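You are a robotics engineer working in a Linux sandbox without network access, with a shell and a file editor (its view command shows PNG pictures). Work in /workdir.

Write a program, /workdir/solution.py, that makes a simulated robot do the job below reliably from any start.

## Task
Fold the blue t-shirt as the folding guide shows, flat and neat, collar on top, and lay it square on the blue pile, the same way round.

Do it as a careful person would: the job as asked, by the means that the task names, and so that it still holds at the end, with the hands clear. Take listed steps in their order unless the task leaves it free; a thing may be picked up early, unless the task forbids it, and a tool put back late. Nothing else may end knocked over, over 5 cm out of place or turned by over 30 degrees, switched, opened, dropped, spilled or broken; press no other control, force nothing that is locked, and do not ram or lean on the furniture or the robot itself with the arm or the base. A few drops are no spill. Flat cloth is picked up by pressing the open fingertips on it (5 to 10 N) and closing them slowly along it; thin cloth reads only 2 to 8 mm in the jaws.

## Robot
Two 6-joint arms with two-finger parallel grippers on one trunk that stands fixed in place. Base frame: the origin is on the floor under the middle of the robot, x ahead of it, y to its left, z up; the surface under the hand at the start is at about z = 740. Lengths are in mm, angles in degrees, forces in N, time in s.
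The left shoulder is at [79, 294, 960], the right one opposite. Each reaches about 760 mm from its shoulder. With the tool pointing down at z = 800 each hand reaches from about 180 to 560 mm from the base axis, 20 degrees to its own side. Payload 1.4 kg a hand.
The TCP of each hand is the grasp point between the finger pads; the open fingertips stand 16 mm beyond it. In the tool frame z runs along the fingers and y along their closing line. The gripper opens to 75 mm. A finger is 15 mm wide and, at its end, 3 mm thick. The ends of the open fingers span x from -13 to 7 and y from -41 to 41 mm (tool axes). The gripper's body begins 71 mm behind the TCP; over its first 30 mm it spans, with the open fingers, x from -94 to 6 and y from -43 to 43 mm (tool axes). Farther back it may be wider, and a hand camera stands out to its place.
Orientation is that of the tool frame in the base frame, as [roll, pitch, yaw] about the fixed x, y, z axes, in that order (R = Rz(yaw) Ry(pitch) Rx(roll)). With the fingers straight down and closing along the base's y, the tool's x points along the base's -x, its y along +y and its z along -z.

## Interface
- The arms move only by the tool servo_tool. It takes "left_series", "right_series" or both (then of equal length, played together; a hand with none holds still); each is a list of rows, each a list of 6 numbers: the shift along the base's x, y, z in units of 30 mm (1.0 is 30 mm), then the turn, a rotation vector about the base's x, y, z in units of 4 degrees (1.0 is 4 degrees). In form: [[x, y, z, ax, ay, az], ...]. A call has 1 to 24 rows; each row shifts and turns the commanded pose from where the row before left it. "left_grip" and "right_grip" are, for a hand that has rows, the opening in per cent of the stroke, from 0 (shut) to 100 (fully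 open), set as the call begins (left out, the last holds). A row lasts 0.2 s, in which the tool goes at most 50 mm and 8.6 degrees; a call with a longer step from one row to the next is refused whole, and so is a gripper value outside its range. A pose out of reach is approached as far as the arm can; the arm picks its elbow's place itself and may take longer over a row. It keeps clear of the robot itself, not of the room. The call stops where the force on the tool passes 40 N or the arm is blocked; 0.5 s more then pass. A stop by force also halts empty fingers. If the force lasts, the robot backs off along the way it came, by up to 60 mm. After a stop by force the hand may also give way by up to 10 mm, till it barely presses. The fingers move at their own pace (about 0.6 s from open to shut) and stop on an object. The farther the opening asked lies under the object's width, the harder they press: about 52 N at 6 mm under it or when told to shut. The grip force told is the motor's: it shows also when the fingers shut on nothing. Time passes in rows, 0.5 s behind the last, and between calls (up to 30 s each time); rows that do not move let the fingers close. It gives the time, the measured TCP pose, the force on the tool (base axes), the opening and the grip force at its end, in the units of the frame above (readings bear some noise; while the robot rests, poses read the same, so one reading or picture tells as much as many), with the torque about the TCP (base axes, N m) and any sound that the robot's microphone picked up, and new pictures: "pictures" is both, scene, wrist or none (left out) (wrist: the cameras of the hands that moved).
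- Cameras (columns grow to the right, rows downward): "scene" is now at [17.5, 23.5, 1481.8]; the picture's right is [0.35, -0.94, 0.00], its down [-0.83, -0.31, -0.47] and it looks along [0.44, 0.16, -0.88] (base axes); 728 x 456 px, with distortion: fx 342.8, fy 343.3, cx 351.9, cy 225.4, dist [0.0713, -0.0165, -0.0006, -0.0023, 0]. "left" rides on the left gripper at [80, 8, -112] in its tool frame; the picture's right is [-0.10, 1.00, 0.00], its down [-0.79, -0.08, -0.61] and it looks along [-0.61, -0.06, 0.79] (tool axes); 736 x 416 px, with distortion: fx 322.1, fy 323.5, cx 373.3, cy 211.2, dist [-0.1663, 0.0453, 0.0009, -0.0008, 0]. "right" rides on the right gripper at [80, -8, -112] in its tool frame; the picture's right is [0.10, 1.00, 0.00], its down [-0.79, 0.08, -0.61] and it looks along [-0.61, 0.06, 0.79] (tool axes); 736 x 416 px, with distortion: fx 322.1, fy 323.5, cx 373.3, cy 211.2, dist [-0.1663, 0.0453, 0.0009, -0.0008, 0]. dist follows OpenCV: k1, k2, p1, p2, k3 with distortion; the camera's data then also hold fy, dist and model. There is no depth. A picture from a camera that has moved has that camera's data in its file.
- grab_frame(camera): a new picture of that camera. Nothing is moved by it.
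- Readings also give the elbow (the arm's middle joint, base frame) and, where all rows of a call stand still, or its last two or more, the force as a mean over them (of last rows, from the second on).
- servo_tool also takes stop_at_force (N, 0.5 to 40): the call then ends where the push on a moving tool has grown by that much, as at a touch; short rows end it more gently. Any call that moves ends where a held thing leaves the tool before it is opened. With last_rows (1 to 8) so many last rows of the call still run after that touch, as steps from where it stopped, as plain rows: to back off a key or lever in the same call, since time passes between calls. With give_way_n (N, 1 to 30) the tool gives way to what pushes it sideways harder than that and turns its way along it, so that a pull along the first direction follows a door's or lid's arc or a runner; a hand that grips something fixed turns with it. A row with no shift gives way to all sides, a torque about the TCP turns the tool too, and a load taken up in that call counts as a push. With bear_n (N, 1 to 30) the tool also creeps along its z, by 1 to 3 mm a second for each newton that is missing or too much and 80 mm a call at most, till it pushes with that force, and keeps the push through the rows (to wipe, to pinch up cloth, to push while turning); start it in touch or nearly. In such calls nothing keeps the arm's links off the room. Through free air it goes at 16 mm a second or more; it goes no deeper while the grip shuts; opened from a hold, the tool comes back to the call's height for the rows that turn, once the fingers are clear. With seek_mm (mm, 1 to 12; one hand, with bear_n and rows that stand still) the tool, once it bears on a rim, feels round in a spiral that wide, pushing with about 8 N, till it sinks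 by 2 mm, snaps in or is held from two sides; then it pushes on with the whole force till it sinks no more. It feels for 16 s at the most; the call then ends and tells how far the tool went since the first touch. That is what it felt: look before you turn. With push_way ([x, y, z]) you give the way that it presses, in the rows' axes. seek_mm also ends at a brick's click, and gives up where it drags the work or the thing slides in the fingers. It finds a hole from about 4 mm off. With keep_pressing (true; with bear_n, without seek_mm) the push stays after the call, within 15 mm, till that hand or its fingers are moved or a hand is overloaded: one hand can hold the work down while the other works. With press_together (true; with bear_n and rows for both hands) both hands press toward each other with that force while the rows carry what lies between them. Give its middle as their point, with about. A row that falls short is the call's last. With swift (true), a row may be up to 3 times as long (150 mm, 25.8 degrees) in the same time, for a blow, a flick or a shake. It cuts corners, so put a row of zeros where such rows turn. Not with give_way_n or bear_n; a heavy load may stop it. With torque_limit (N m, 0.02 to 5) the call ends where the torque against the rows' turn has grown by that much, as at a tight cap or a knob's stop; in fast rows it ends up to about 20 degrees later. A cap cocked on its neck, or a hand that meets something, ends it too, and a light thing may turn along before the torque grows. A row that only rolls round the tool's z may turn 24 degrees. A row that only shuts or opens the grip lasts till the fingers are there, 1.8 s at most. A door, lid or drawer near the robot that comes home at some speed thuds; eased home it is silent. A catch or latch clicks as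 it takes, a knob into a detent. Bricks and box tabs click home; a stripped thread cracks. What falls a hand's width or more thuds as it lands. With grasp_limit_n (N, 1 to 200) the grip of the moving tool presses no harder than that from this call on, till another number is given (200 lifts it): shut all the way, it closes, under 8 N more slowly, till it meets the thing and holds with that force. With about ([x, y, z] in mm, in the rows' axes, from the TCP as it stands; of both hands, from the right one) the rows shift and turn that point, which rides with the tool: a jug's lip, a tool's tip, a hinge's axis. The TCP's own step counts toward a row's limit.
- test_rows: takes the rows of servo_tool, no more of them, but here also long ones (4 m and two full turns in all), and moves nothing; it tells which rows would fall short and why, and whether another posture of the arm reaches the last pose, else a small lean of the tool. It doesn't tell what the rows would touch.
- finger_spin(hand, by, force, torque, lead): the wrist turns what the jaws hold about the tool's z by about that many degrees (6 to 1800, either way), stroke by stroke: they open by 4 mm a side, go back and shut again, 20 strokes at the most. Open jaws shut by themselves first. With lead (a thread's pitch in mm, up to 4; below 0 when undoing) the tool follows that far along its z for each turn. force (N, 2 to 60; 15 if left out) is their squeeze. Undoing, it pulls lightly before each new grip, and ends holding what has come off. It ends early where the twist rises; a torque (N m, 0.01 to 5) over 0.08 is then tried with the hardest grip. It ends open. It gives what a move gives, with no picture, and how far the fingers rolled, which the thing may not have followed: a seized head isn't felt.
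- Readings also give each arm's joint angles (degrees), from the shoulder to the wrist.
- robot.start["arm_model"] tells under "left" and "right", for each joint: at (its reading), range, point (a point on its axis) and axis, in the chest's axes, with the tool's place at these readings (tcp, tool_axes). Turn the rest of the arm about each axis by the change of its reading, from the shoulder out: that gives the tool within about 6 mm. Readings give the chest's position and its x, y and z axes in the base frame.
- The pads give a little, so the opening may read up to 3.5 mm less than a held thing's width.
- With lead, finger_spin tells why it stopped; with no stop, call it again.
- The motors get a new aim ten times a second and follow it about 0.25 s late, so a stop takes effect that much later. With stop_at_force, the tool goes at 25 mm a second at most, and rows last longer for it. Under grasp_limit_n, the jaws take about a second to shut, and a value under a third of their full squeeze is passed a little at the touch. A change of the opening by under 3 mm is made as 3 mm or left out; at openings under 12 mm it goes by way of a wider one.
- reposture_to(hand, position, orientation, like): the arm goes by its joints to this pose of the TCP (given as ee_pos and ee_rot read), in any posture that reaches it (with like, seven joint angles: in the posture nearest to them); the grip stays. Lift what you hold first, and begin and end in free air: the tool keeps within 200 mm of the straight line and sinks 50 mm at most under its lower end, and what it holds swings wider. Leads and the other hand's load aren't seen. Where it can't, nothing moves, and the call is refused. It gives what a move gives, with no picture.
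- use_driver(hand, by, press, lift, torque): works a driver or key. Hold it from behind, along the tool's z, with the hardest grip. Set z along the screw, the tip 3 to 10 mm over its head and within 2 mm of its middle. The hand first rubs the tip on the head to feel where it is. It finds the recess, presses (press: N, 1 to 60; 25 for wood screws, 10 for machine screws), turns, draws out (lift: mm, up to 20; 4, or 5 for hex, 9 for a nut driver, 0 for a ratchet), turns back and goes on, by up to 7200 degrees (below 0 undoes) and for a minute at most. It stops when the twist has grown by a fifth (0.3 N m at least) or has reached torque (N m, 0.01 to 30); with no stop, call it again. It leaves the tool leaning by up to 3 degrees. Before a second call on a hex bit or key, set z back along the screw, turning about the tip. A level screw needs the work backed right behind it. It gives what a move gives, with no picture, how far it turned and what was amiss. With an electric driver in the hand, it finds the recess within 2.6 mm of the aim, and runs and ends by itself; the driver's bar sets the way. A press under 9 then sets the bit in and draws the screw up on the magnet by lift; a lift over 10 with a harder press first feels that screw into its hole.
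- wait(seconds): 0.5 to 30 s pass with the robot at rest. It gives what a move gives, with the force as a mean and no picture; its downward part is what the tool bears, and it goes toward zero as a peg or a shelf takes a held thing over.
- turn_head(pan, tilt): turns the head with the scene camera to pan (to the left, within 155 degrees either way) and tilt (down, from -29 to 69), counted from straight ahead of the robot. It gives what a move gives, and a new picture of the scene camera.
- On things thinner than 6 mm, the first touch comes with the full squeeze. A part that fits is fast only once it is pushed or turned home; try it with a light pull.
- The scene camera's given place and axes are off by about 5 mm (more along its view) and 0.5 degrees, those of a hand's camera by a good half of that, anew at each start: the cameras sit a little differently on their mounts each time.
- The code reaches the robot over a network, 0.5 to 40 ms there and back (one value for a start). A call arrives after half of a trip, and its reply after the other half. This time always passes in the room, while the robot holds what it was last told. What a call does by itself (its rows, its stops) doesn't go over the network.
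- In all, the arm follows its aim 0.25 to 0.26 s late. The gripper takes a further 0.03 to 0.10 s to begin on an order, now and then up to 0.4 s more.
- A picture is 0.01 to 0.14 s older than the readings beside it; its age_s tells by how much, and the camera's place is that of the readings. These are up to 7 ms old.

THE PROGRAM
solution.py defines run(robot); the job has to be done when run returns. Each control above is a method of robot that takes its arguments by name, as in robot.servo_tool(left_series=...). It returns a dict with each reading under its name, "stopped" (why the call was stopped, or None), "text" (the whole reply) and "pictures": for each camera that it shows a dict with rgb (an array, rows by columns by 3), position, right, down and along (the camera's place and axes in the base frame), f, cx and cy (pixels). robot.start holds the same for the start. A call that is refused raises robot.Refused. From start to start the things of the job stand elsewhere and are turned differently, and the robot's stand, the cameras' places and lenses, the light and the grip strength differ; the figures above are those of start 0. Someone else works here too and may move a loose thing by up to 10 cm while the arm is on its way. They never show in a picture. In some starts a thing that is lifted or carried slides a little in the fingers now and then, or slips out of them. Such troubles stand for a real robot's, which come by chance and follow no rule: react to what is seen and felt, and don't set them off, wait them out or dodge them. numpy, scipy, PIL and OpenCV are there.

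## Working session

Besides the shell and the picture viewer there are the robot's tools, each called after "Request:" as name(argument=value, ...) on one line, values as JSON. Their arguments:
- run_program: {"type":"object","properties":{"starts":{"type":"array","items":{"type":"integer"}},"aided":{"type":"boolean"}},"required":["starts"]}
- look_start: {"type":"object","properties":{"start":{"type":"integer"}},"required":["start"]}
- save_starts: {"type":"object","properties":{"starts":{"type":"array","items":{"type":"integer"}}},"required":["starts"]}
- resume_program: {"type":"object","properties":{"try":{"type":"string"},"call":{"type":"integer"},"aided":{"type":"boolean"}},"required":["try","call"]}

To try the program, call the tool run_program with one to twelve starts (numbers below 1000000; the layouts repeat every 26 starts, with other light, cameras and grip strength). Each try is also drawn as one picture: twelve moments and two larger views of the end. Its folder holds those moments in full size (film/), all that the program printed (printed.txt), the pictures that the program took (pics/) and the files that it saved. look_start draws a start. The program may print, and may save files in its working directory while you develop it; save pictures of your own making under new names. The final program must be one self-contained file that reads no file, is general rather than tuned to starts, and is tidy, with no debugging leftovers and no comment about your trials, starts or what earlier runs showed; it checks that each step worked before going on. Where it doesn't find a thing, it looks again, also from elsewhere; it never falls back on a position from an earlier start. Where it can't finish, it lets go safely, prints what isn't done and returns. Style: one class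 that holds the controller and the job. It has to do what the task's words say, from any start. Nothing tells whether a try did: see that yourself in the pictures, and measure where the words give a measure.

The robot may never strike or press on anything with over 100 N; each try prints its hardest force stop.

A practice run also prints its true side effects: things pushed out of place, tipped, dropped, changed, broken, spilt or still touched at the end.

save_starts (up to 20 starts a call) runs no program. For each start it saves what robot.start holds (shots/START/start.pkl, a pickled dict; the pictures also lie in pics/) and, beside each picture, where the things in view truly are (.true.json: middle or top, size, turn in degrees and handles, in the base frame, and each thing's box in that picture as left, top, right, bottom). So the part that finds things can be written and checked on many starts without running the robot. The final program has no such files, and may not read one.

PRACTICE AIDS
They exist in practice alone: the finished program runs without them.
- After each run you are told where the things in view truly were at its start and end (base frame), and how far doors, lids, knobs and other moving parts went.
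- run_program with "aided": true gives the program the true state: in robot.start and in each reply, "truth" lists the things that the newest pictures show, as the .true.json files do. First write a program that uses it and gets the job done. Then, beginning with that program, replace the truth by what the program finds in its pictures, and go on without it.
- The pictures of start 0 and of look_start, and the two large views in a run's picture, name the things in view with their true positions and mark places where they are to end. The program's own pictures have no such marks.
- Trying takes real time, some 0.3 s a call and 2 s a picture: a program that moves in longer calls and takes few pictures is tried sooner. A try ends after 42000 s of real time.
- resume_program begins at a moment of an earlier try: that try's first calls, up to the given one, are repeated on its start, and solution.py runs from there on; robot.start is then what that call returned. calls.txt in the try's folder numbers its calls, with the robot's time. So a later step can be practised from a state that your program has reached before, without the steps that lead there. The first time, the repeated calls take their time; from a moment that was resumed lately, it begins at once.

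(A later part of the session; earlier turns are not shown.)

```bash
cd /workdir/dev; wc -l core.py acts.py devtail.py p4.py t1.py; cat mk.sh; cat p4.py; cat t1.py
```

```text
  376 core.py
  462 acts.py
   61 devtail.py
    3 p4.py
   17 t1.py
  919 total
cd /workdir/dev; cat core.py acts.py devtail.py "$@" > ../solution.py
def run(robot):
    b=Dev(robot); b.run(); b.note('UPPERMOST',np.round(b.uppermost[0]),round(np.angle(b.uppermost[1],deg=True)))
    if b.pile_height>PILE_HEIGHT: inspect(b)
def run(robot):
    b=Dev(robot); b.packet=SimpleNamespace(frame=(332+125j,-1))
    P=[(414,-334,-20),(438,-241,5),(481,-470,-1),(318,-203,5),(449,-331,25),(490,-410,22),(490,-494,-3),(377,-356,-14),(400,-483,-29),(330,-359,-9),(292,-367,-1),(410,-320,6),(418,-345,-3),(482,-486,7),(417,-363,14),(306,-451,-3),(330,-466,9),(330,-279,6),(479,-363,2),(329,-523,-29),(303,-322,13),(416,-446,-8),(465,-432,-35),(374,-425,25),(338,-425,-8),(317,-274,5)]
    for i,(x,y,a) in enumerate(P):
        b.pile=home=(complex(x,y),turn(a)); b.pile_height=60; x=np.clip(x-50,320,400); goal=(x-200j,turn((x-400)/15)); out=[b.fr(home)]
        for s in np.linspace(22,38,4):
            if b.pile_in_reach(s): out.append('OK'); break
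            b.pile=b.plan_push(goal)[1]; out.append(b.fr(b.pile))
        b.pile_height=82
        for s in np.linspace(22,38,4):
            if b.pile_near(home,s): out.append('OK'); break
            b.pile=b.plan_push(home)[1]; out.append(b.fr(b.pile))
        print(i,' > '.join(out).replace('deg',''))
    for m in (418-57j,440-70j,470-70j,508+68j,530+150j,430+170j,400+0j):
        b.packet=SimpleNamespace(frame=(m,1)); b.scene=b.view(robot.grab_frame()['pictures']['scene'],3)
        def sp(h): b.packet=SimpleNamespace(frame=(332+125j,turn(172)))
        b.see_packet=sp; print(m); b.turn_round()
```

```bash
cd /workdir/dev; sed -n 1,420p core.py
```

```text
"""Folds the blue t-shirt as the guide shows and lays it on the blue pile.

Points on the table are complex numbers x + iy (mm). A frame is a pair (origin, heading): in the shirt's frame the real
part runs from the hem to the collar and the imaginary part to the left. Heights count from the table.
"""
from types import SimpleNamespace

import cv2
import numpy as np
from scipy.optimize import least_squares
from scipy.spatial import cKDTree
from scipy.spatial.transform import Rotation

TABLE = 740.0
FINGERTIP = 16.0                                    # beyond the TCP
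NEAREST = 208.0                                     # the least x at which a hand works clear of the robot's base
HEM_X = 212.0                                       # the least x at which the hem can be taken
HANDS = ('left', 'right')
SIDE = {'left': 1, 'right': -1}
SHOULDER = {'left': 60 + 300j, 'right': 60 - 300j}
JOINTS = [0, 1, 3, 4, 5, 6]                         # the third of the seven readings is no joint
CAMERA = np.array([80, 0, -112])                    # the parts of a hand that stand out most, in the tool's frame
WRIST = np.array([-44, 0, -130])

# The left half of the spread shirt, from the hem's corner round the sleeve to the middle of the collar.
BODY = [165j, 261 + 165j, 250 + 204j, 333 + 256j, 342 + 253j, 394 + 166j]
COLLAR = [429 + 78j, 444 + 54j, 433 + 28j, 430]
# The left half of a folded shirt, from its middle.
FOLDED = [-115, -113 + 80j, -100 + 89j, 84 + 89j, 104 + 51j, 93 + 26j, 90]
PILE_HEIGHT = 60.0
PACKET = 222 + 182j                                 # the folded shirt's length and width
HEM_CREASE, SLEEVE_CREASE = 79, 87                  # the aims for the side folds, from the shirt's middle line
PRINT_LEAD = 20                                     # how much nearer to the collar its print lies than on the pile
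HEM_END = 395                                       # the aim for the hem, from where it lay


class Failed(Exception):
    """A step that could not be done."""


def turn(degrees):
    return np.exp(1j * np.radians(degrees))


def unit(z):
    return z / abs(z)


def out_of(frame, points):
    return frame[0] + frame[1] * points


def into(frame, points):
    return (points - frame[0]) / frame[1]


def xy(points):
    return np.stack([np.real(points), np.imag(points)], -1)


def lifted(points, height):
    return np.stack(np.broadcast_arrays(np.real(points), np.imag(points), TABLE + height), -1)


def ring(left, right):
    return np.r_[left, np.conj(right)[::-1]]


def along(polygon, step=1.0):
    """Points all round a closed polygon."""
    return np.concatenate([np.linspace(a, b, max(1, int(abs(b - a) / step)), endpoint=False)
                           for a, b in zip(polygon, np.roll(polygon, -1))])


def disc(radius):
    return cv2.getStructuringElement(cv2.MORPH_ELLIPSE, (2 * int(round(radius)) + 1,) * 2)


def pose(tip, height, heading, lean=0j):
    """The TCP's pose with the fingertips at a place. The fingers close across the heading; lean tells where to and by
    how many degrees they point away from straight down."""
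    rotation = (Rotation.from_rotvec([np.imag(lean), -np.real(lean), 0], degrees=True)
                * Rotation.from_rotvec([0, 0, np.angle(heading)])).as_matrix() @ np.diag([-1.0, 1.0, -1.0])
    return lifted(tip, height) - FINGERTIP * rotation[:, 2], rotation


def parts(position, rotation):
    """The tip, height, heading and lean of a pose."""
    tip, fingers = position + FINGERTIP * rotation[:, 2], rotation[:, 2]
    lean = np.degrees(np.arctan2(np.hypot(*fingers[:2]), -fingers[2])) * np.exp(1j * np.arctan2(fingers[1], fingers[0]))
    roll = pose(0j, 0, 1, lean)[1].T @ rotation
    return complex(*tip[:2]), tip[2] - TABLE, complex(roll[0, 0], -roll[1, 0]), lean


class ShirtFolder:
    def __init__(self, robot):
        self.robot = robot
        self.state = robot.start
        self.offset = {hand: np.zeros(3) for hand in HANDS}     # a hand's reading less its place as the head sees it
        self.aim = {hand: self.measured(hand) for hand in HANDS}
        self.arms = {hand: {key: np.array(value) for key, value in robot.start['arm_model'][hand].items()}
                     for hand in HANDS}
        self.chest = np.array([0.0, 0.0, robot.start['chest position'][2]])
        self.scene = self.shirt = self.packet = self.pile = None
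        self.home = None                            # the pile's own place, once it has been moved
        self.pile_height = PILE_HEIGHT
        self.uppermost = 0j, 1                      # the frame of the pile's uppermost shirt in the pile's frame
        self.halves = {1: BODY, -1: BODY}           # each half's outline; None while it is being folded

    # ---- the arms' geometry ----

    def forward(self, hand, angles):
        """The tool's position and rotation, and a point on and the direction of each joint's axis."""
        arm = self.arms[hand]
        rotation, shift, points, axes = np.eye(3), self.chest - self.offset[hand], [], []
        turns = Rotation.from_rotvec(arm['axis'][JOINTS] * (angles - arm['at'][JOINTS])[:, None], degrees=True)
        for point, axis, step in zip(arm['point'][JOINTS], arm['axis'][JOINTS], turns.as_matrix()):
            points.append(rotation @ point + shift)
            axes.append(rotation @ axis)
            shift = shift + rotation @ (point - step @ point)
            rotation = rotation @ step
        return rotation @ arm['tcp'] + shift, rotation @ arm['tool_axes'].T, np.array(points), np.array(axes)

    def solve(self, hand, poses):
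        """The joint angles at the last of these poses, or None if one of them is out of easy reach."""
        low, high = self.arms[hand]['range'][JOINTS].T + np.array([[3], [-3]])
        low[2] = 20
        bearing = np.angle(complex(*poses[0][0][:2]) - SHOULDER[hand], deg=True)
        angles = np.array([-SIDE[hand] * bearing, 40, 100, 40, 90, 0])
        for position, rotation in poses:
            for _ in range(25):
                p, r, points, axes = self.forward(hand, angles)
                error = np.r_[position - p, 200 * Rotation.from_matrix(rotation @ r.T).as_rotvec()]
                if np.linalg.norm(error) < 0.5:
                    break
                jacobian = np.vstack([np.cross(axes, p - points).T, 200 * axes.T])
                step = np.degrees(np.linalg.solve(jacobian.T @ jacobian + 100 * np.eye(6), jacobian.T @ error))
                angles = np.clip(angles + step * min(1, 25 / np.abs(step).max()), low, high)
            else:
                return None
        return angles

    def swing(self, hand, start, goal, steps=4):
        """Poses that lead evenly, by the joints, from one pose to another."""
        a, b = self.solve(hand, [start]), self.solve(hand, [goal])
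        if a is None or b is None:
            return [goal] * steps
        return [self.forward(hand, a + (b - a) * i / steps)[:2] for i in range(1, steps)] + [goal]

    def easy(self, hand, tip, height, heading, lean=0j):
        """That pose, leaning away from the shoulder as much more as its reach asks for."""
        outward = unit(tip - SHOULDER[hand])
        for extra in range(0, 81, 5):
            if self.solve(hand, [pose(tip + 10 * outward, height, heading, lean + extra * outward)]) is not None:
                return pose(tip, height, heading, lean + extra * outward)
        raise Failed('a place is out of the %s hand\'s reach' % hand)

    # ---- motion ----

    def measured(self, hand):
        return (self.state[hand + '_ee_pos'] - self.offset[hand],
                Rotation.from_euler('xyz', self.state[hand + '_ee_rot'], degrees=True).as_matrix())

    def correct(self, hand, error):
        self.offset[hand] = self.offset[hand] + error
        self.aim[hand] = self.aim[hand][0] - error, self.aim[hand][1]

    def holds(self, hands, least=0.9):
        return all(least < self.state[hand + '_gripper_width'] < 20 for hand in hands)

    def shifted(self, hand, shift=0j, rise=0):
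        return self.aim[hand][0] + np.r_[xy(shift), rise], self.aim[hand][1]

    def move(self, paths, speed=245, rest=0, opening=None, pictures='none', **options):
        """Leads the hands through their poses together. Tells whether they got to the end."""
        rows, aim = {hand: [] for hand in paths}, dict(self.aim)
        for goals in zip(*paths.values()):
            steps = [np.r_[p - aim[hand][0], Rotation.from_matrix(r @ aim[hand][1].T).as_rotvec(degrees=True)]
                     for hand, (p, r) in zip(paths, goals)]
            seconds = max(max(np.linalg.norm(s[:3]) / speed, np.linalg.norm(s[3:]) / 42) for s in steps)
            count = max(1, int(np.ceil(seconds / 0.2)))
            for hand, step, goal in zip(paths, steps, goals):
                rows[hand] += [list(step / count / [30, 30, 30, 4, 4, 4])] * count
                aim[hand] = goal
        if opening is not None:
            options.update({hand + '_grip': opening / 0.75 for hand in paths})
        rows = {hand + '_series': series + [[0] * 6] * rest for hand, series in rows.items()}
        total = len(next(iter(rows.values())))
        for first in range(0, total, 24):
            self.servo(pictures=pictures if first + 24 >= total else 'none', **options,
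                       **{name: series[first:first + 24] for name, series in rows.items()})
            if self.state['stopped'] or 'out of reach' in self.state['text']:
                self.aim.update({hand: self.measured(hand) for hand in paths})
                return False
        self.aim = aim
        return True

    def servo(self, **arguments):
        self.state = self.robot.servo_tool(**arguments)

    def stay(self, hands, rows, **options):
        return self.move({hand: [self.aim[hand]] for hand in hands}, rest=rows - 1, **options)

    def park(self, hands=HANDS):
        """Takes the hands up and to the sides, out of the head's view of the work."""
        places = {'left': pose(260 + 470j, 194, turn(20)), 'right': pose(200 - 600j, 194, turn(-30))}
        for _ in range(3):
            paths = {}
            for hand in hands:
                tip, height, heading, lean = parts(*self.aim[hand])
                up = self.easy(hand, tip, max(height, 130), heading, lean)
                paths[hand] = [up] + self.swing(hand, up, places[hand])
            if self.move(paths):
                return
        raise Failed('an arm cannot be taken aside')

    # ---- seeing ----

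    @staticmethod
    def project(picture, points):
        rays = points - picture['position']
        depth = np.maximum(rays @ picture['along'], 1e-3)
        x, y = rays @ picture['right'] / depth, rays @ picture['down'] / depth
        k1, k2, p1, p2, k3 = picture['dist']
        r2 = x * x + y * y
        gain = 1 + r2 * (k1 + r2 * (k2 + r2 * k3))
        column = picture['f'] * (x * gain + 2 * p1 * x * y + p2 * (r2 + 2 * x * x)) + picture['cx']
        row = picture['fy'] * (y * gain + p1 * (r2 + 2 * y * y) + 2 * p2 * x * y) + picture['cy']
        return [np.where(r2 < 3, value, -1e4).astype(np.float32) for value in (column, row)]

    def view(self, picture, height, corner=120 - 760j, size=760 + 1320j, grain=1.5):
        """A picture laid onto a level plane, with masks of blue cloth and bare table and the edge between them."""
        def blueness(image):
            return (image[..., 2] - image[..., 0]) / (image.sum(-1) + 15)

        grid = corner + np.arange(0, size.real, grain)[:, None] + 1j * np.arange(0, size.imag, grain)
        column, row = self.project(picture, lifted(grid, height))
        image = cv2.GaussianBlur(picture['rgb'].astype(np.float32), (0, 0), 0.7)
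        counts, levels = np.histogram(blueness(image), np.arange(0.11, 0.4, 0.01))
        cloth_level = levels[counts.argmax()] + 0.005 if counts.max() > 300 else 0.2
        inside = (column > 1) & (row > 1) & (column < image.shape[1] - 2) & (row < image.shape[0] - 2)
        image = cv2.remap(image, column, row, cv2.INTER_LINEAR)
        blue, light = blueness(image) - cloth_level, image.mean(-1)
        core = cv2.morphologyEx(np.uint8((blue > -0.11) & inside), cv2.MORPH_OPEN, disc(3 / grain))
        table = cv2.morphologyEx(np.uint8((blue < -0.285) & inside & (light > 35)), cv2.MORPH_OPEN, disc(2 / grain))
        cloth = np.uint8(blue > -0.21) & cv2.dilate(core, disc(4 / grain))
        rim = (cloth > cv2.erode(cloth, disc(1))) & (cv2.dilate(table, disc(6 / grain)) > 0)
        return SimpleNamespace(picture=picture, height=height, corner=corner, grain=grain, grid=grid, blue=blue,
                               light=light, cloth=cloth, table=table, edge=grid[rim])

    @staticmethod
    def fill(view, polygon):
        mask = np.zeros(view.cloth.shape, np.uint8)
        return cv2.fillPoly(mask, [np.int32(np.round(xy((polygon - view.corner) / view.grain)[:, ::-1]))], 1)

    @staticmethod
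    def sample(view, image, points):
        index = np.float32(xy(np.atleast_2d(points - view.corner) / view.grain))
        return cv2.remap(np.float32(image), index[..., 1], index[..., 0], cv2.INTER_LINEAR)

    @staticmethod
    def fit(edge, model, frame, reaches=(20, 12, 8, 5)):
        """Moves a frame till its model lies on the edge. Also gives the share of the model that has edge on it."""
        def moved(x):
            return frame[0] + complex(x[0], x[1]), frame[1] * turn(x[2] / 4)

        tree, x = cKDTree(xy(model)), np.zeros(3)
        for reach in reaches:
            near = edge[tree.query(xy(into(moved(x), edge)))[0] < reach]
            if len(near) < 20:
                return frame, 0.0
            x = least_squares(lambda x: np.r_[tree.query(xy(into(moved(x), near)))[0], 0.03 * x], x,
                              loss='soft_l1', f_scale=2, max_nfev=20).x
        return moved(x), np.mean(cKDTree(xy(into(moved(x), edge))).query(xy(model))[0] < 4)

    def search(self, view, outline, known, angles):
        """The frame in which an outline covers cloth best. known tells which places round the outline count."""
        grain, reach = 4 * view.grain, 340
        size, middle = int(reach / grain), complex(outline.real.max() + outline.real.min()) / 2
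        image = cv2.copyMakeBorder((np.float32(view.cloth) - view.table)[::4, ::4], *[size] * 4, cv2.BORDER_CONSTANT)
        steps = np.arange(-size, size + 1) * grain
        best = (-np.inf, None)
        for heading in turn(angles):
            shape = np.zeros((2 * size + 1,) * 2, np.uint8)
            cv2.fillPoly(shape, [np.int32(np.round(xy((outline - middle) * heading / grain)[:, ::-1])) + size], 1)
            weight = (2.0 * shape - cv2.dilate(shape, disc(4))) * known((steps[:, None] + 1j * steps) / heading + middle)
            _, score, _, (j, i) = cv2.minMaxLoc(cv2.matchTemplate(image, np.float32(weight), cv2.TM_CCORR))
            if score > best[0]:
                best = score, (view.corner + grain * complex(i, j) - middle * heading, heading)
        return best[1]

    def find_print(self, view):
        """The frame of a folded shirt that lies face up, from the white words and the yellow bar under them."""
        solid = cv2.morphologyEx(view.cloth, cv2.MORPH_CLOSE, disc(20 / view.grain))
        marks = np.uint8(view.blue < -0.12) & cv2.erode(solid, disc(12 / view.grain))
        count, labels = cv2.connectedComponents(cv2.dilate(marks, disc(10 / view.grain)))
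        best = (0, None)
        for label in range(1, count):
            mark = (labels == label) & (marks > 0)
            points = view.grid[mark]
            if not 900 < len(points) * view.grain ** 2 < 6000:
                continue
            for heading in turn(np.arange(-180, 180, 3)):
                local = into((points.mean(), heading), points)
                bar = local.real < np.percentile(local.real, 1) + 10
                span = np.ptp(local.imag[bar])
                score = bar.sum() * view.grain ** 2 * (view.blue[mark][bar].mean() < view.blue[mark][~bar].mean() + 0.03)
                if 65 < span < 105 and 50 < np.ptp(local.real) < 90 and score > best[0]:
                    best = score, (points[bar], heading)
        if best[1] is None:
            return None
        bar, heading = best[1]
        heading = heading * np.sqrt(unit(-np.sum(((bar - bar.mean()) / heading) ** 2)))
        return bar.mean() + (65 - 5j) * heading, heading

    def pile_mask(self, view):
        """What the pile hides in a view."""
        eye = view.picture['position'] - [0, 0, TABLE]
        foot, outline = complex(*eye[:2]), out_of(self.pile, ring(FOLDED, FOLDED))
        rings = [foot + (outline - foot) * (eye[2] - view.height) / max(eye[2] - height, 10) for height in (0, self.pile_height)]
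        hull = cv2.convexHull(np.float32(xy(np.concatenate(rings))))[:, 0]
        return cv2.dilate(self.fill(view, hull[:, 0] + 1j * hull[:, 1]), disc(14 / view.grain))

    def look(self, height=3):
        """A new view of the table from the head, with the pile blanked out. Tells whether the pile was seen."""
        picture = self.robot.grab_frame(camera='scene')['pictures']['scene']
        seen = self.find_print(self.view(picture, self.pile_height, grain=2))
        if seen:
            self.pile = out_of(seen, into(self.uppermost, 0)), seen[1] / self.uppermost[1]
        view = self.scene = self.view(picture, height)
        if self.pile:
            pile = self.pile_mask(view)
            view.bare = view.cloth & (1 - pile)
            view.edge = view.edge[self.sample(view, pile, view.edge)[0] == 0]
        return seen is not None

    def table_edge(self):
        """The x of the table's near edge."""
        table = (self.scene.table > 0) & (abs(self.scene.grid.imag) < 350)
        return np.percentile(self.scene.grid.real[table & (self.scene.light > 0.7 * np.median(self.scene.light[table]))], 0.5)

    def find_shirt(self):
        """Finds the shirt's frame in the newest view, by those parts of its outline that are known."""
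        def known(points):
            return np.all([(side * points.imag < 60) | (half is not None) for side, half in self.halves.items()], 0)

        outline = ring(*[list(self.halves[side] or [90j]) + COLLAR for side in (1, -1)])
        model = along(outline)
        model, share = model[known(model)], 0
        if self.shirt:
            frame, share = self.fit(self.scene.edge, model, self.shirt)
        if share < 0.7:
            angles = np.angle(self.shirt[1], deg=True) + np.arange(-36, 37, 6) if self.shirt else np.arange(-180, 180, 6)
            other, better = self.fit(self.scene.edge, model, self.search(self.scene, outline, known, angles))
            if better > share:
                frame, share = other, better
        if share > 0.4:
            self.shirt = frame
        return share

    def locate(self, hand, picture, point):
        """Matches a hand's picture with the head's round a point: the shift between them, and how well they agree."""
        def signed(view):
            return np.where(view.cloth, 1.0, -1.0 * cv2.dilate(view.table, disc(3)))

        size, slack = 60, 24
        near = self.view({**picture, 'position': picture['position'] - self.offset[hand]}, self.scene.height,
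                         point - size * (1 + 1j), (2 * size + 0.5) * (1 + 1j), 1)
        bell = np.exp(-0.5 * (np.arange(-size, size + 1) / 30) ** 2)
        patch = np.float32(signed(near) * (1 - self.pile_mask(near)) * np.outer(bell, bell))
        steps = np.arange(-size - slack, size + slack + 1)
        far = self.sample(self.scene, signed(self.scene), point + steps[:, None] + 1j * steps)
        shifts = np.arange(-slack, slack + 1)[:, None] + 1j * np.arange(-slack, slack + 1)
        scores = cv2.matchTemplate(cv2.GaussianBlur(far, (0, 0), 1.5), patch, cv2.TM_CCORR) - 0.5 * abs(shifts) ** 2
        return -shifts.flat[scores.argmax()], scores.max() / max(np.abs(patch).sum(), 500)
```

```bash
cd /workdir/dev; sed -n 1,250p acts.py
```

```text
    def see_shirt(self):
        """Finds the shirt and the pile, with the head turned another way if need be."""
        for pan, tilt in ((15, 55), (-30, 55), (0, 45), (-8, 62)):
            self.look()
            if self.pile and self.find_shirt() > 0.4:
                return
            self.state = self.robot.turn_head(pan=pan, tilt=tilt)
        raise Failed('the shirt or the pile is not to be seen')

    def rim(self, side, first=-30, last=440):
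        """The edge of one half of the shirt, in the shirt's frame and mirrored to the left."""
        points = into(self.shirt, self.scene.edge)
        points = points.real + 1j * side * points.imag
        return points[(points.real > first) & (points.real < last) & (points.imag > 40) & (points.imag < 290)]

    def on_shirt(self, side, point):
        return out_of(self.shirt, complex(point.real, side * point.imag))

    def see_packet(self, heading):
        """Finds the folded shirt on the table: its frame near a heading, its size, and its cloth in that frame."""
        self.look(4)
        count, labels, stats, _ = cv2.connectedComponentsWithStats(cv2.morphologyEx(self.scene.bare, cv2.MORPH_OPEN, disc(3)))
        if count < 2:
            raise Failed('the folded shirt is not to be seen')
        cloth = self.scene.grid[labels == 1 + stats[1:, cv2.CC_STAT_AREA].argmax()]
        (x, y), _, angle = cv2.minAreaRect(np.float32(xy(cloth)))
        frame = complex(x, y), max(turn(angle + np.arange(4) * 90), key=lambda h: (h / heading).real)
        low, high = [complex(*np.percentile(xy(into(frame, cloth)), share, 0)) for share in (3, 97)]
        frame = out_of(frame, (low + high) / 2), frame[1]
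        self.packet = SimpleNamespace(frame=frame, size=(high - low) / 0.94, cloth=into(frame, cloth))

    # ---- handling cloth ----

    def press(self, paths, force, **options):
        """Leads the hands through their poses while they bear down on what is under them."""
        done = self.move(paths, bear_n=force, push_way=[0, 0, -1], **options)
        for hand in paths:
            self.aim[hand] = self.shifted(hand, rise=self.measured(hand)[0][2] - self.aim[hand][0][2] - 4 * done)
        return done

    def touch(self, hands):
        """Lowers the hands, step by step, till they rest on what is under them."""
        for _ in range(16):
            loads = {hand: self.state[hand + '_ft_force'][2] for hand in hands}
            hands = [hand for hand, load in loads.items() if not 5 < load < 15]
            if not hands:
                return True
            self.move({hand: [self.shifted(hand, rise=np.clip((loads[hand] - 10) / 3, -3, 1.5))] for hand in hands})
        return False

    def pinch(self, grips, bite, opening, tilt, thickness=3):
        """Pinches cloth by an edge: one finger pins it, bite away from the edge, and the other one comes in to it,
        kept low by the tilt. grips gives each hand's (edge, outward normal, heading, pitch). Gives the places that
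        are pinned, or None if the cloth is not there as the head saw it."""
        def over(hand, height):
            edge, normal, heading, pitch = grips[hand]
            return pose(edge - normal * (bite - half.real), level + height, heading, pitch * heading - tilt * normal)

        half = opening / 2 * turn(tilt)
        level = max(half.imag + 1, thickness - half.imag)
        if not self.move({hand: self.swing(hand, self.aim[hand], self.easy(hand, *parts(*over(hand, 110)))) + [over(hand, 24)]
                          for hand in grips}, opening=opening, pictures='wrist'):
            return None
        pictures = self.state['pictures']
        lags = {hand: (self.measured(hand)[0] - self.aim[hand][0]) * [0.5, 0.5, 1] for hand in grips}
        for touched in (False, True):               # the felt height of the table sharpens what the pictures tell
            found = {hand: self.locate(hand, pictures[hand], grip[0]) for hand, grip in grips.items()}
            if min(match for _, match in found.values()) < 0.75:
                return None
            for hand, (shift, _) in found.items():
                self.correct(hand, np.r_[xy(shift), 0])
            if touched and max(abs(shift) for shift, _ in found.values()) < 6:
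                break
            paths = {hand: [self.shifted(hand, rise=16), over(hand, 16)] * touched for hand in grips}
            for hand in grips:
                position, rotation = over(hand, 4 if touched else 12)
                paths[hand].append((position - lags[hand], rotation))
            if not (self.move(paths, speed=100) and self.touch(grips)):
                return None
            for hand in grips:
                self.correct(hand, [0, 0, parts(*self.measured(hand))[1] - level])
        places = {hand: parts(*self.measured(hand))[0] - grip[1] * half.real for hand, grip in grips.items()}
        paths = {hand: [self.shifted(hand, heading * 3 * (pitch < 0) - normal * half.real, -0.6 * half.imag)]
                 for hand, (_, normal, heading, pitch) in grips.items()}
        if not self.press(paths, 11, speed=40, opening=0, rest=1, grasp_limit_n=45):
            self.stay(grips, 2, opening=0)
        return places

    def pitch_for(self, hand, place, heading, lean, pitches):
        """The first of these pitches at which a hand reaches a place on the table, if any."""
        beyond = place + 15 * unit(place - SHOULDER[hand])
        for pitch in pitches:
            if self.solve(hand, [pose(beyond, height, heading, lean + pitch * heading) for height in (30, 0)]) is not None:
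                return pitch
        return None

    def let_go(self, hands):
        self.stay(hands, 1, opening=max(22, *[min(75, self.state[hand + '_gripper_width']) for hand in hands]))
        self.move({hand: [self.easy(hand, *parts(*self.shifted(hand, rise=45)))] for hand in hands}, speed=100)
        self.park(hands)

    def slide(self, places, shift, opening):
        """Presses open fingertips on the shirt and draws it along the table."""
        paths = {}
        for hand, place in places.items():
            far = max(place, place + shift, key=lambda point: abs(point - SHOULDER[hand]))
            stance = parts(*self.easy(hand, far, 0, unit(far - SHOULDER[hand])))[2:]
            paths[hand] = self.swing(hand, self.aim[hand], self.easy(hand, place, 70, *stance)) + [pose(place, 11, *stance)]
        if self.move(paths, opening=opening) and self.touch(places):
            self.press({hand: [self.shifted(hand, shift)] for hand in places}, 6, speed=60)
        self.park(list(places))
        self.shirt = self.shirt[0] + 0.7 * shift, self.shirt[1]
        self.see_shirt()

    def hem_x(self):
        return min(self.on_shirt(side, 58j).real + self.offset[hand][0] for hand, side in SIDE.items())

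    def make_room(self, places, opening, slack):
        """Draws the shirt away, by places near its shoulders, if its hem lies too near the robot's base."""
        for allowed in (slack, 7):
            short = HEM_X - self.hem_x()
            if short <= allowed:
                return
            points = [out_of(self.shirt, place) for place in places]
            hands = HANDS if len(points) == 2 else [HANDS[int(points[0].imag < 0)]]
            self.slide(dict(zip(hands, points)), short + 5, opening)

    def draw_near(self):
        """Draws the spread shirt nearer, by places near its hem, if it lies far."""
        spare = self.hem_x() - max(HEM_X + 25, self.table_edge() + 25)
        if spare > 25:
            self.slide({hand: self.on_shirt(side, 50 + 115j) for hand, side in SIDE.items()}, -spare, 50)

    # ---- sides and sleeves in ----

    def low(self, hand, tip, height, heading, lean):
        """A pose just over the cloth, leaning as its reach asks for and high enough for the hand's camera."""
        lean = parts(*self.easy(hand, tip, 50, heading, lean))[3]
        return max(height, 40 - pose(tip, 0, heading, lean)[1][2] @ CAMERA), heading, lean

    def turn_in(self, hand, edge, normal, goal, goal_normal, grip, height, back=0):
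        """Takes the cloth by an edge and carries that edge over to a goal, like a page. Tells whether it got there."""
        place = edge - normal * (grip[0] - grip[1] / 2)
        heading, last = [1j * n * np.sign((1j * n).real) for n in (normal, goal_normal)]
        pitch = self.pitch_for(hand, place, heading, -grip[2] * normal, (np.interp(place.real, [200, 290], [-18, 0]), 0, 10, 20, 30, 36, 42))
        places = None if pitch is None else self.pinch({hand: (edge, normal, heading, pitch)}, *grip)
        if places is None or not self.holds([hand]):
            return False
        start = places[hand]
        end = out_of((goal, goal_normal), np.conj(into((edge, normal), start)))
        drop, _, lean = self.low(hand, end + 15 * goal_normal, height, last, min(pitch, 0) * last - back * goal_normal)
        way = (end - start) / self.shirt[1]
        path = [self.easy(hand, start + self.shirt[1] * complex(way.real * min(1, 3 * share), way.imag * (0.35 * (1 - np.cos(np.pi * share)) + 0.3 * share)),
                          0.4 * abs(way) * np.sin(np.pi * share) + drop * share,
                          heading * (last / heading) ** share, pitch * heading * (1 - share) + lean * share)
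                for share in np.arange(1, 11) / 10]
        return self.move({hand: path}, speed=200) and self.holds([hand], 0.5)

    def draw(self, hand, shift):
        tip, *stance = parts(*self.shifted(hand, shift))
        self.move({hand: [pose(tip, *self.low(hand, tip, *stance))]}, speed=120)

    def lay_off(self, hand, shift):
        """Lets an edge go and brushes it down."""
        self.stay([hand], 1, opening=22)
        self.draw(hand, shift)

    def fold_corner(self, side):
        hand = HANDS[side < 0]
        for bite, opening, tilt in ((26, 36, 3), (28, 42, 7), (35, 30, 0), (32, 48, 4), (44, 40, 2), (0, 0, 0)):
            corner = max(self.rim(side, -30, 90), key=lambda point: point.imag - 0.4 * point.real, default=0j)
            if corner.imag < 118 and self.halves[side] is None:
                return
            if not opening:
                raise Failed('the hem\'s corner cannot be folded in')
            outward = 1j * side * self.shirt[1]
            tab = max(16, NEAREST - self.on_shirt(side, 165j).real, NEAREST - self.on_shirt(side, 30j).real)
            edge = self.on_shirt(side, corner + 6 - 4j if corner.real > 20 and corner.imag < 158 else tab + 165j)
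            gap = abs(along(out_of(self.pile, ring(FOLDED, FOLDED))) - edge).min()
            grip = max(bite, opening + 34 - gap), opening, tilt
            if self.turn_in(hand, edge, outward, self.on_shirt(side, tab + 1j * (2 * HEM_CREASE - 165)), -outward, grip, 24, 10):
                self.lay_off(hand, -15 * outward)
            self.let_go([hand])
            self.halves[side] = None
            self.see_shirt()

    def find_cuff(self, side):
        """A point on the cuff near its outer end, and the cuff's direction, in the terms of rim."""
        rim, cuff = self.rim(side, 170, 400), unit(BODY[2] - BODY[3])
        tip = max(rim, key=lambda point: point.imag + 0.15 * point.real, default=0j)
        gap = abs(rim - tip)
        hem = rim[(gap > 18) & (gap < 80) & (rim.real < tip.real - 0.5 * gap)]
        if len(hem) < 10:
            return BODY[3] + 31 * cuff, cuff
        run = cuff * np.sqrt(unit(np.sum(((hem - hem.mean()) / cuff) ** 2)))
        return hem.mean() + run * (((tip - hem.mean()) / run).real + 35), run

    def fold_sleeve(self, side):
        hand, cuff = HANDS[side < 0], unit(BODY[2] - BODY[3])
        for grip in ((16, 28, 0), (18, 30, 0), (24, 38, 6), (35, 30, 0)):
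            edge, run = self.find_cuff(side)
            goal = np.conj(BODY[3] + 35 * cuff) + 2j * (SLEEVE_CREASE + 14)
            origin, inward = self.shirt[0], -1j * side * self.shirt[1]
            skew = turn(np.interp(abs(self.on_shirt(side, edge) - SHOULDER[hand]), [520, 620], [0, -45]))
            if self.turn_in(hand, self.on_shirt(side, edge), self.on_shirt(side, -1j * run * skew) - origin, self.on_shirt(side, goal),
                            self.on_shirt(side, np.conj(-1j * cuff * skew)) - origin, grip, 34 - 7 * side):
                self.look()
                widths = [point.imag + 0.08 * (400 - point.real) for point in self.rim(side, 190, 410) if point.imag < 140]
                slack = 2 * (np.percentile(widths, 70) - SLEEVE_CREASE) if len(widths) > 10 else 30
                self.draw(hand, np.clip(slack, 14, 50) * inward)
                self.lay_off(hand, 15 * inward)
            self.let_go([hand])
            self.see_shirt()
            if np.sum(self.rim(side, 170, 400).imag > 170) < 15:
                return
        raise Failed('a sleeve cannot be folded in')

    def fold_side(self, side):
        self.fold_corner(side)
        self.fold_sleeve(side)
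        self.fold_corner(side)                      # in case it fell back
        rim = self.rim(side, 20, 400)
        slope, width = np.polyfit(rim.real, rim.imag, 1) if len(rim) > 50 else (0, SLEEVE_CREASE)
        self.halves[side] = [1j * width, 420 + 1j * (width + 420 * slope)]

    # ---- hem up to the collar ----

    def take_end(self, left, right, end, grip, least):
        """Pinches the near (-1) or far (1) end of the cloth at two places. Gives their middle and half their distance."""
        across, grips = unit(left - right), {}
        normal = -1j * end * across
        for (hand, side), edge in zip(SIDE.items(), (left, right)):
            pitch = self.pitch_for(hand, edge - normal * (grip[0] - grip[1] / 2), -side * across, -grip[2] * normal,
                                   (25 if abs(left - right) > 134 else 30, 30, 34, 38, 42))
            if pitch is None:
                return None
            grips[hand] = edge, normal, -side * across, pitch
        places = self.pinch(grips, *grip)
        if places is None or not self.holds(HANDS, least):
            return self.let_go(HANDS)
        return (places['left'] + places['right']) / 2, abs(places['left'] - places['right']) / 2

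    def abreast(self, half, way):
        """Poses of the hands side by side. Each step of the way is (middle, heading, height, forward lean) and may
        add by how much the left hand leads (forward + i up) and the right one lags."""
        def place(hand, side, middle, heading, height, lean, lead=0j):
            return self.easy(hand, middle + side * (lead.real + 1j * half) * heading, height + side * lead.imag,
                             -1j * side * heading, (lean - 30j * side) * heading)

        return {hand: [place(hand, side, *step) for step in way] for hand, side in SIDE.items()}
```

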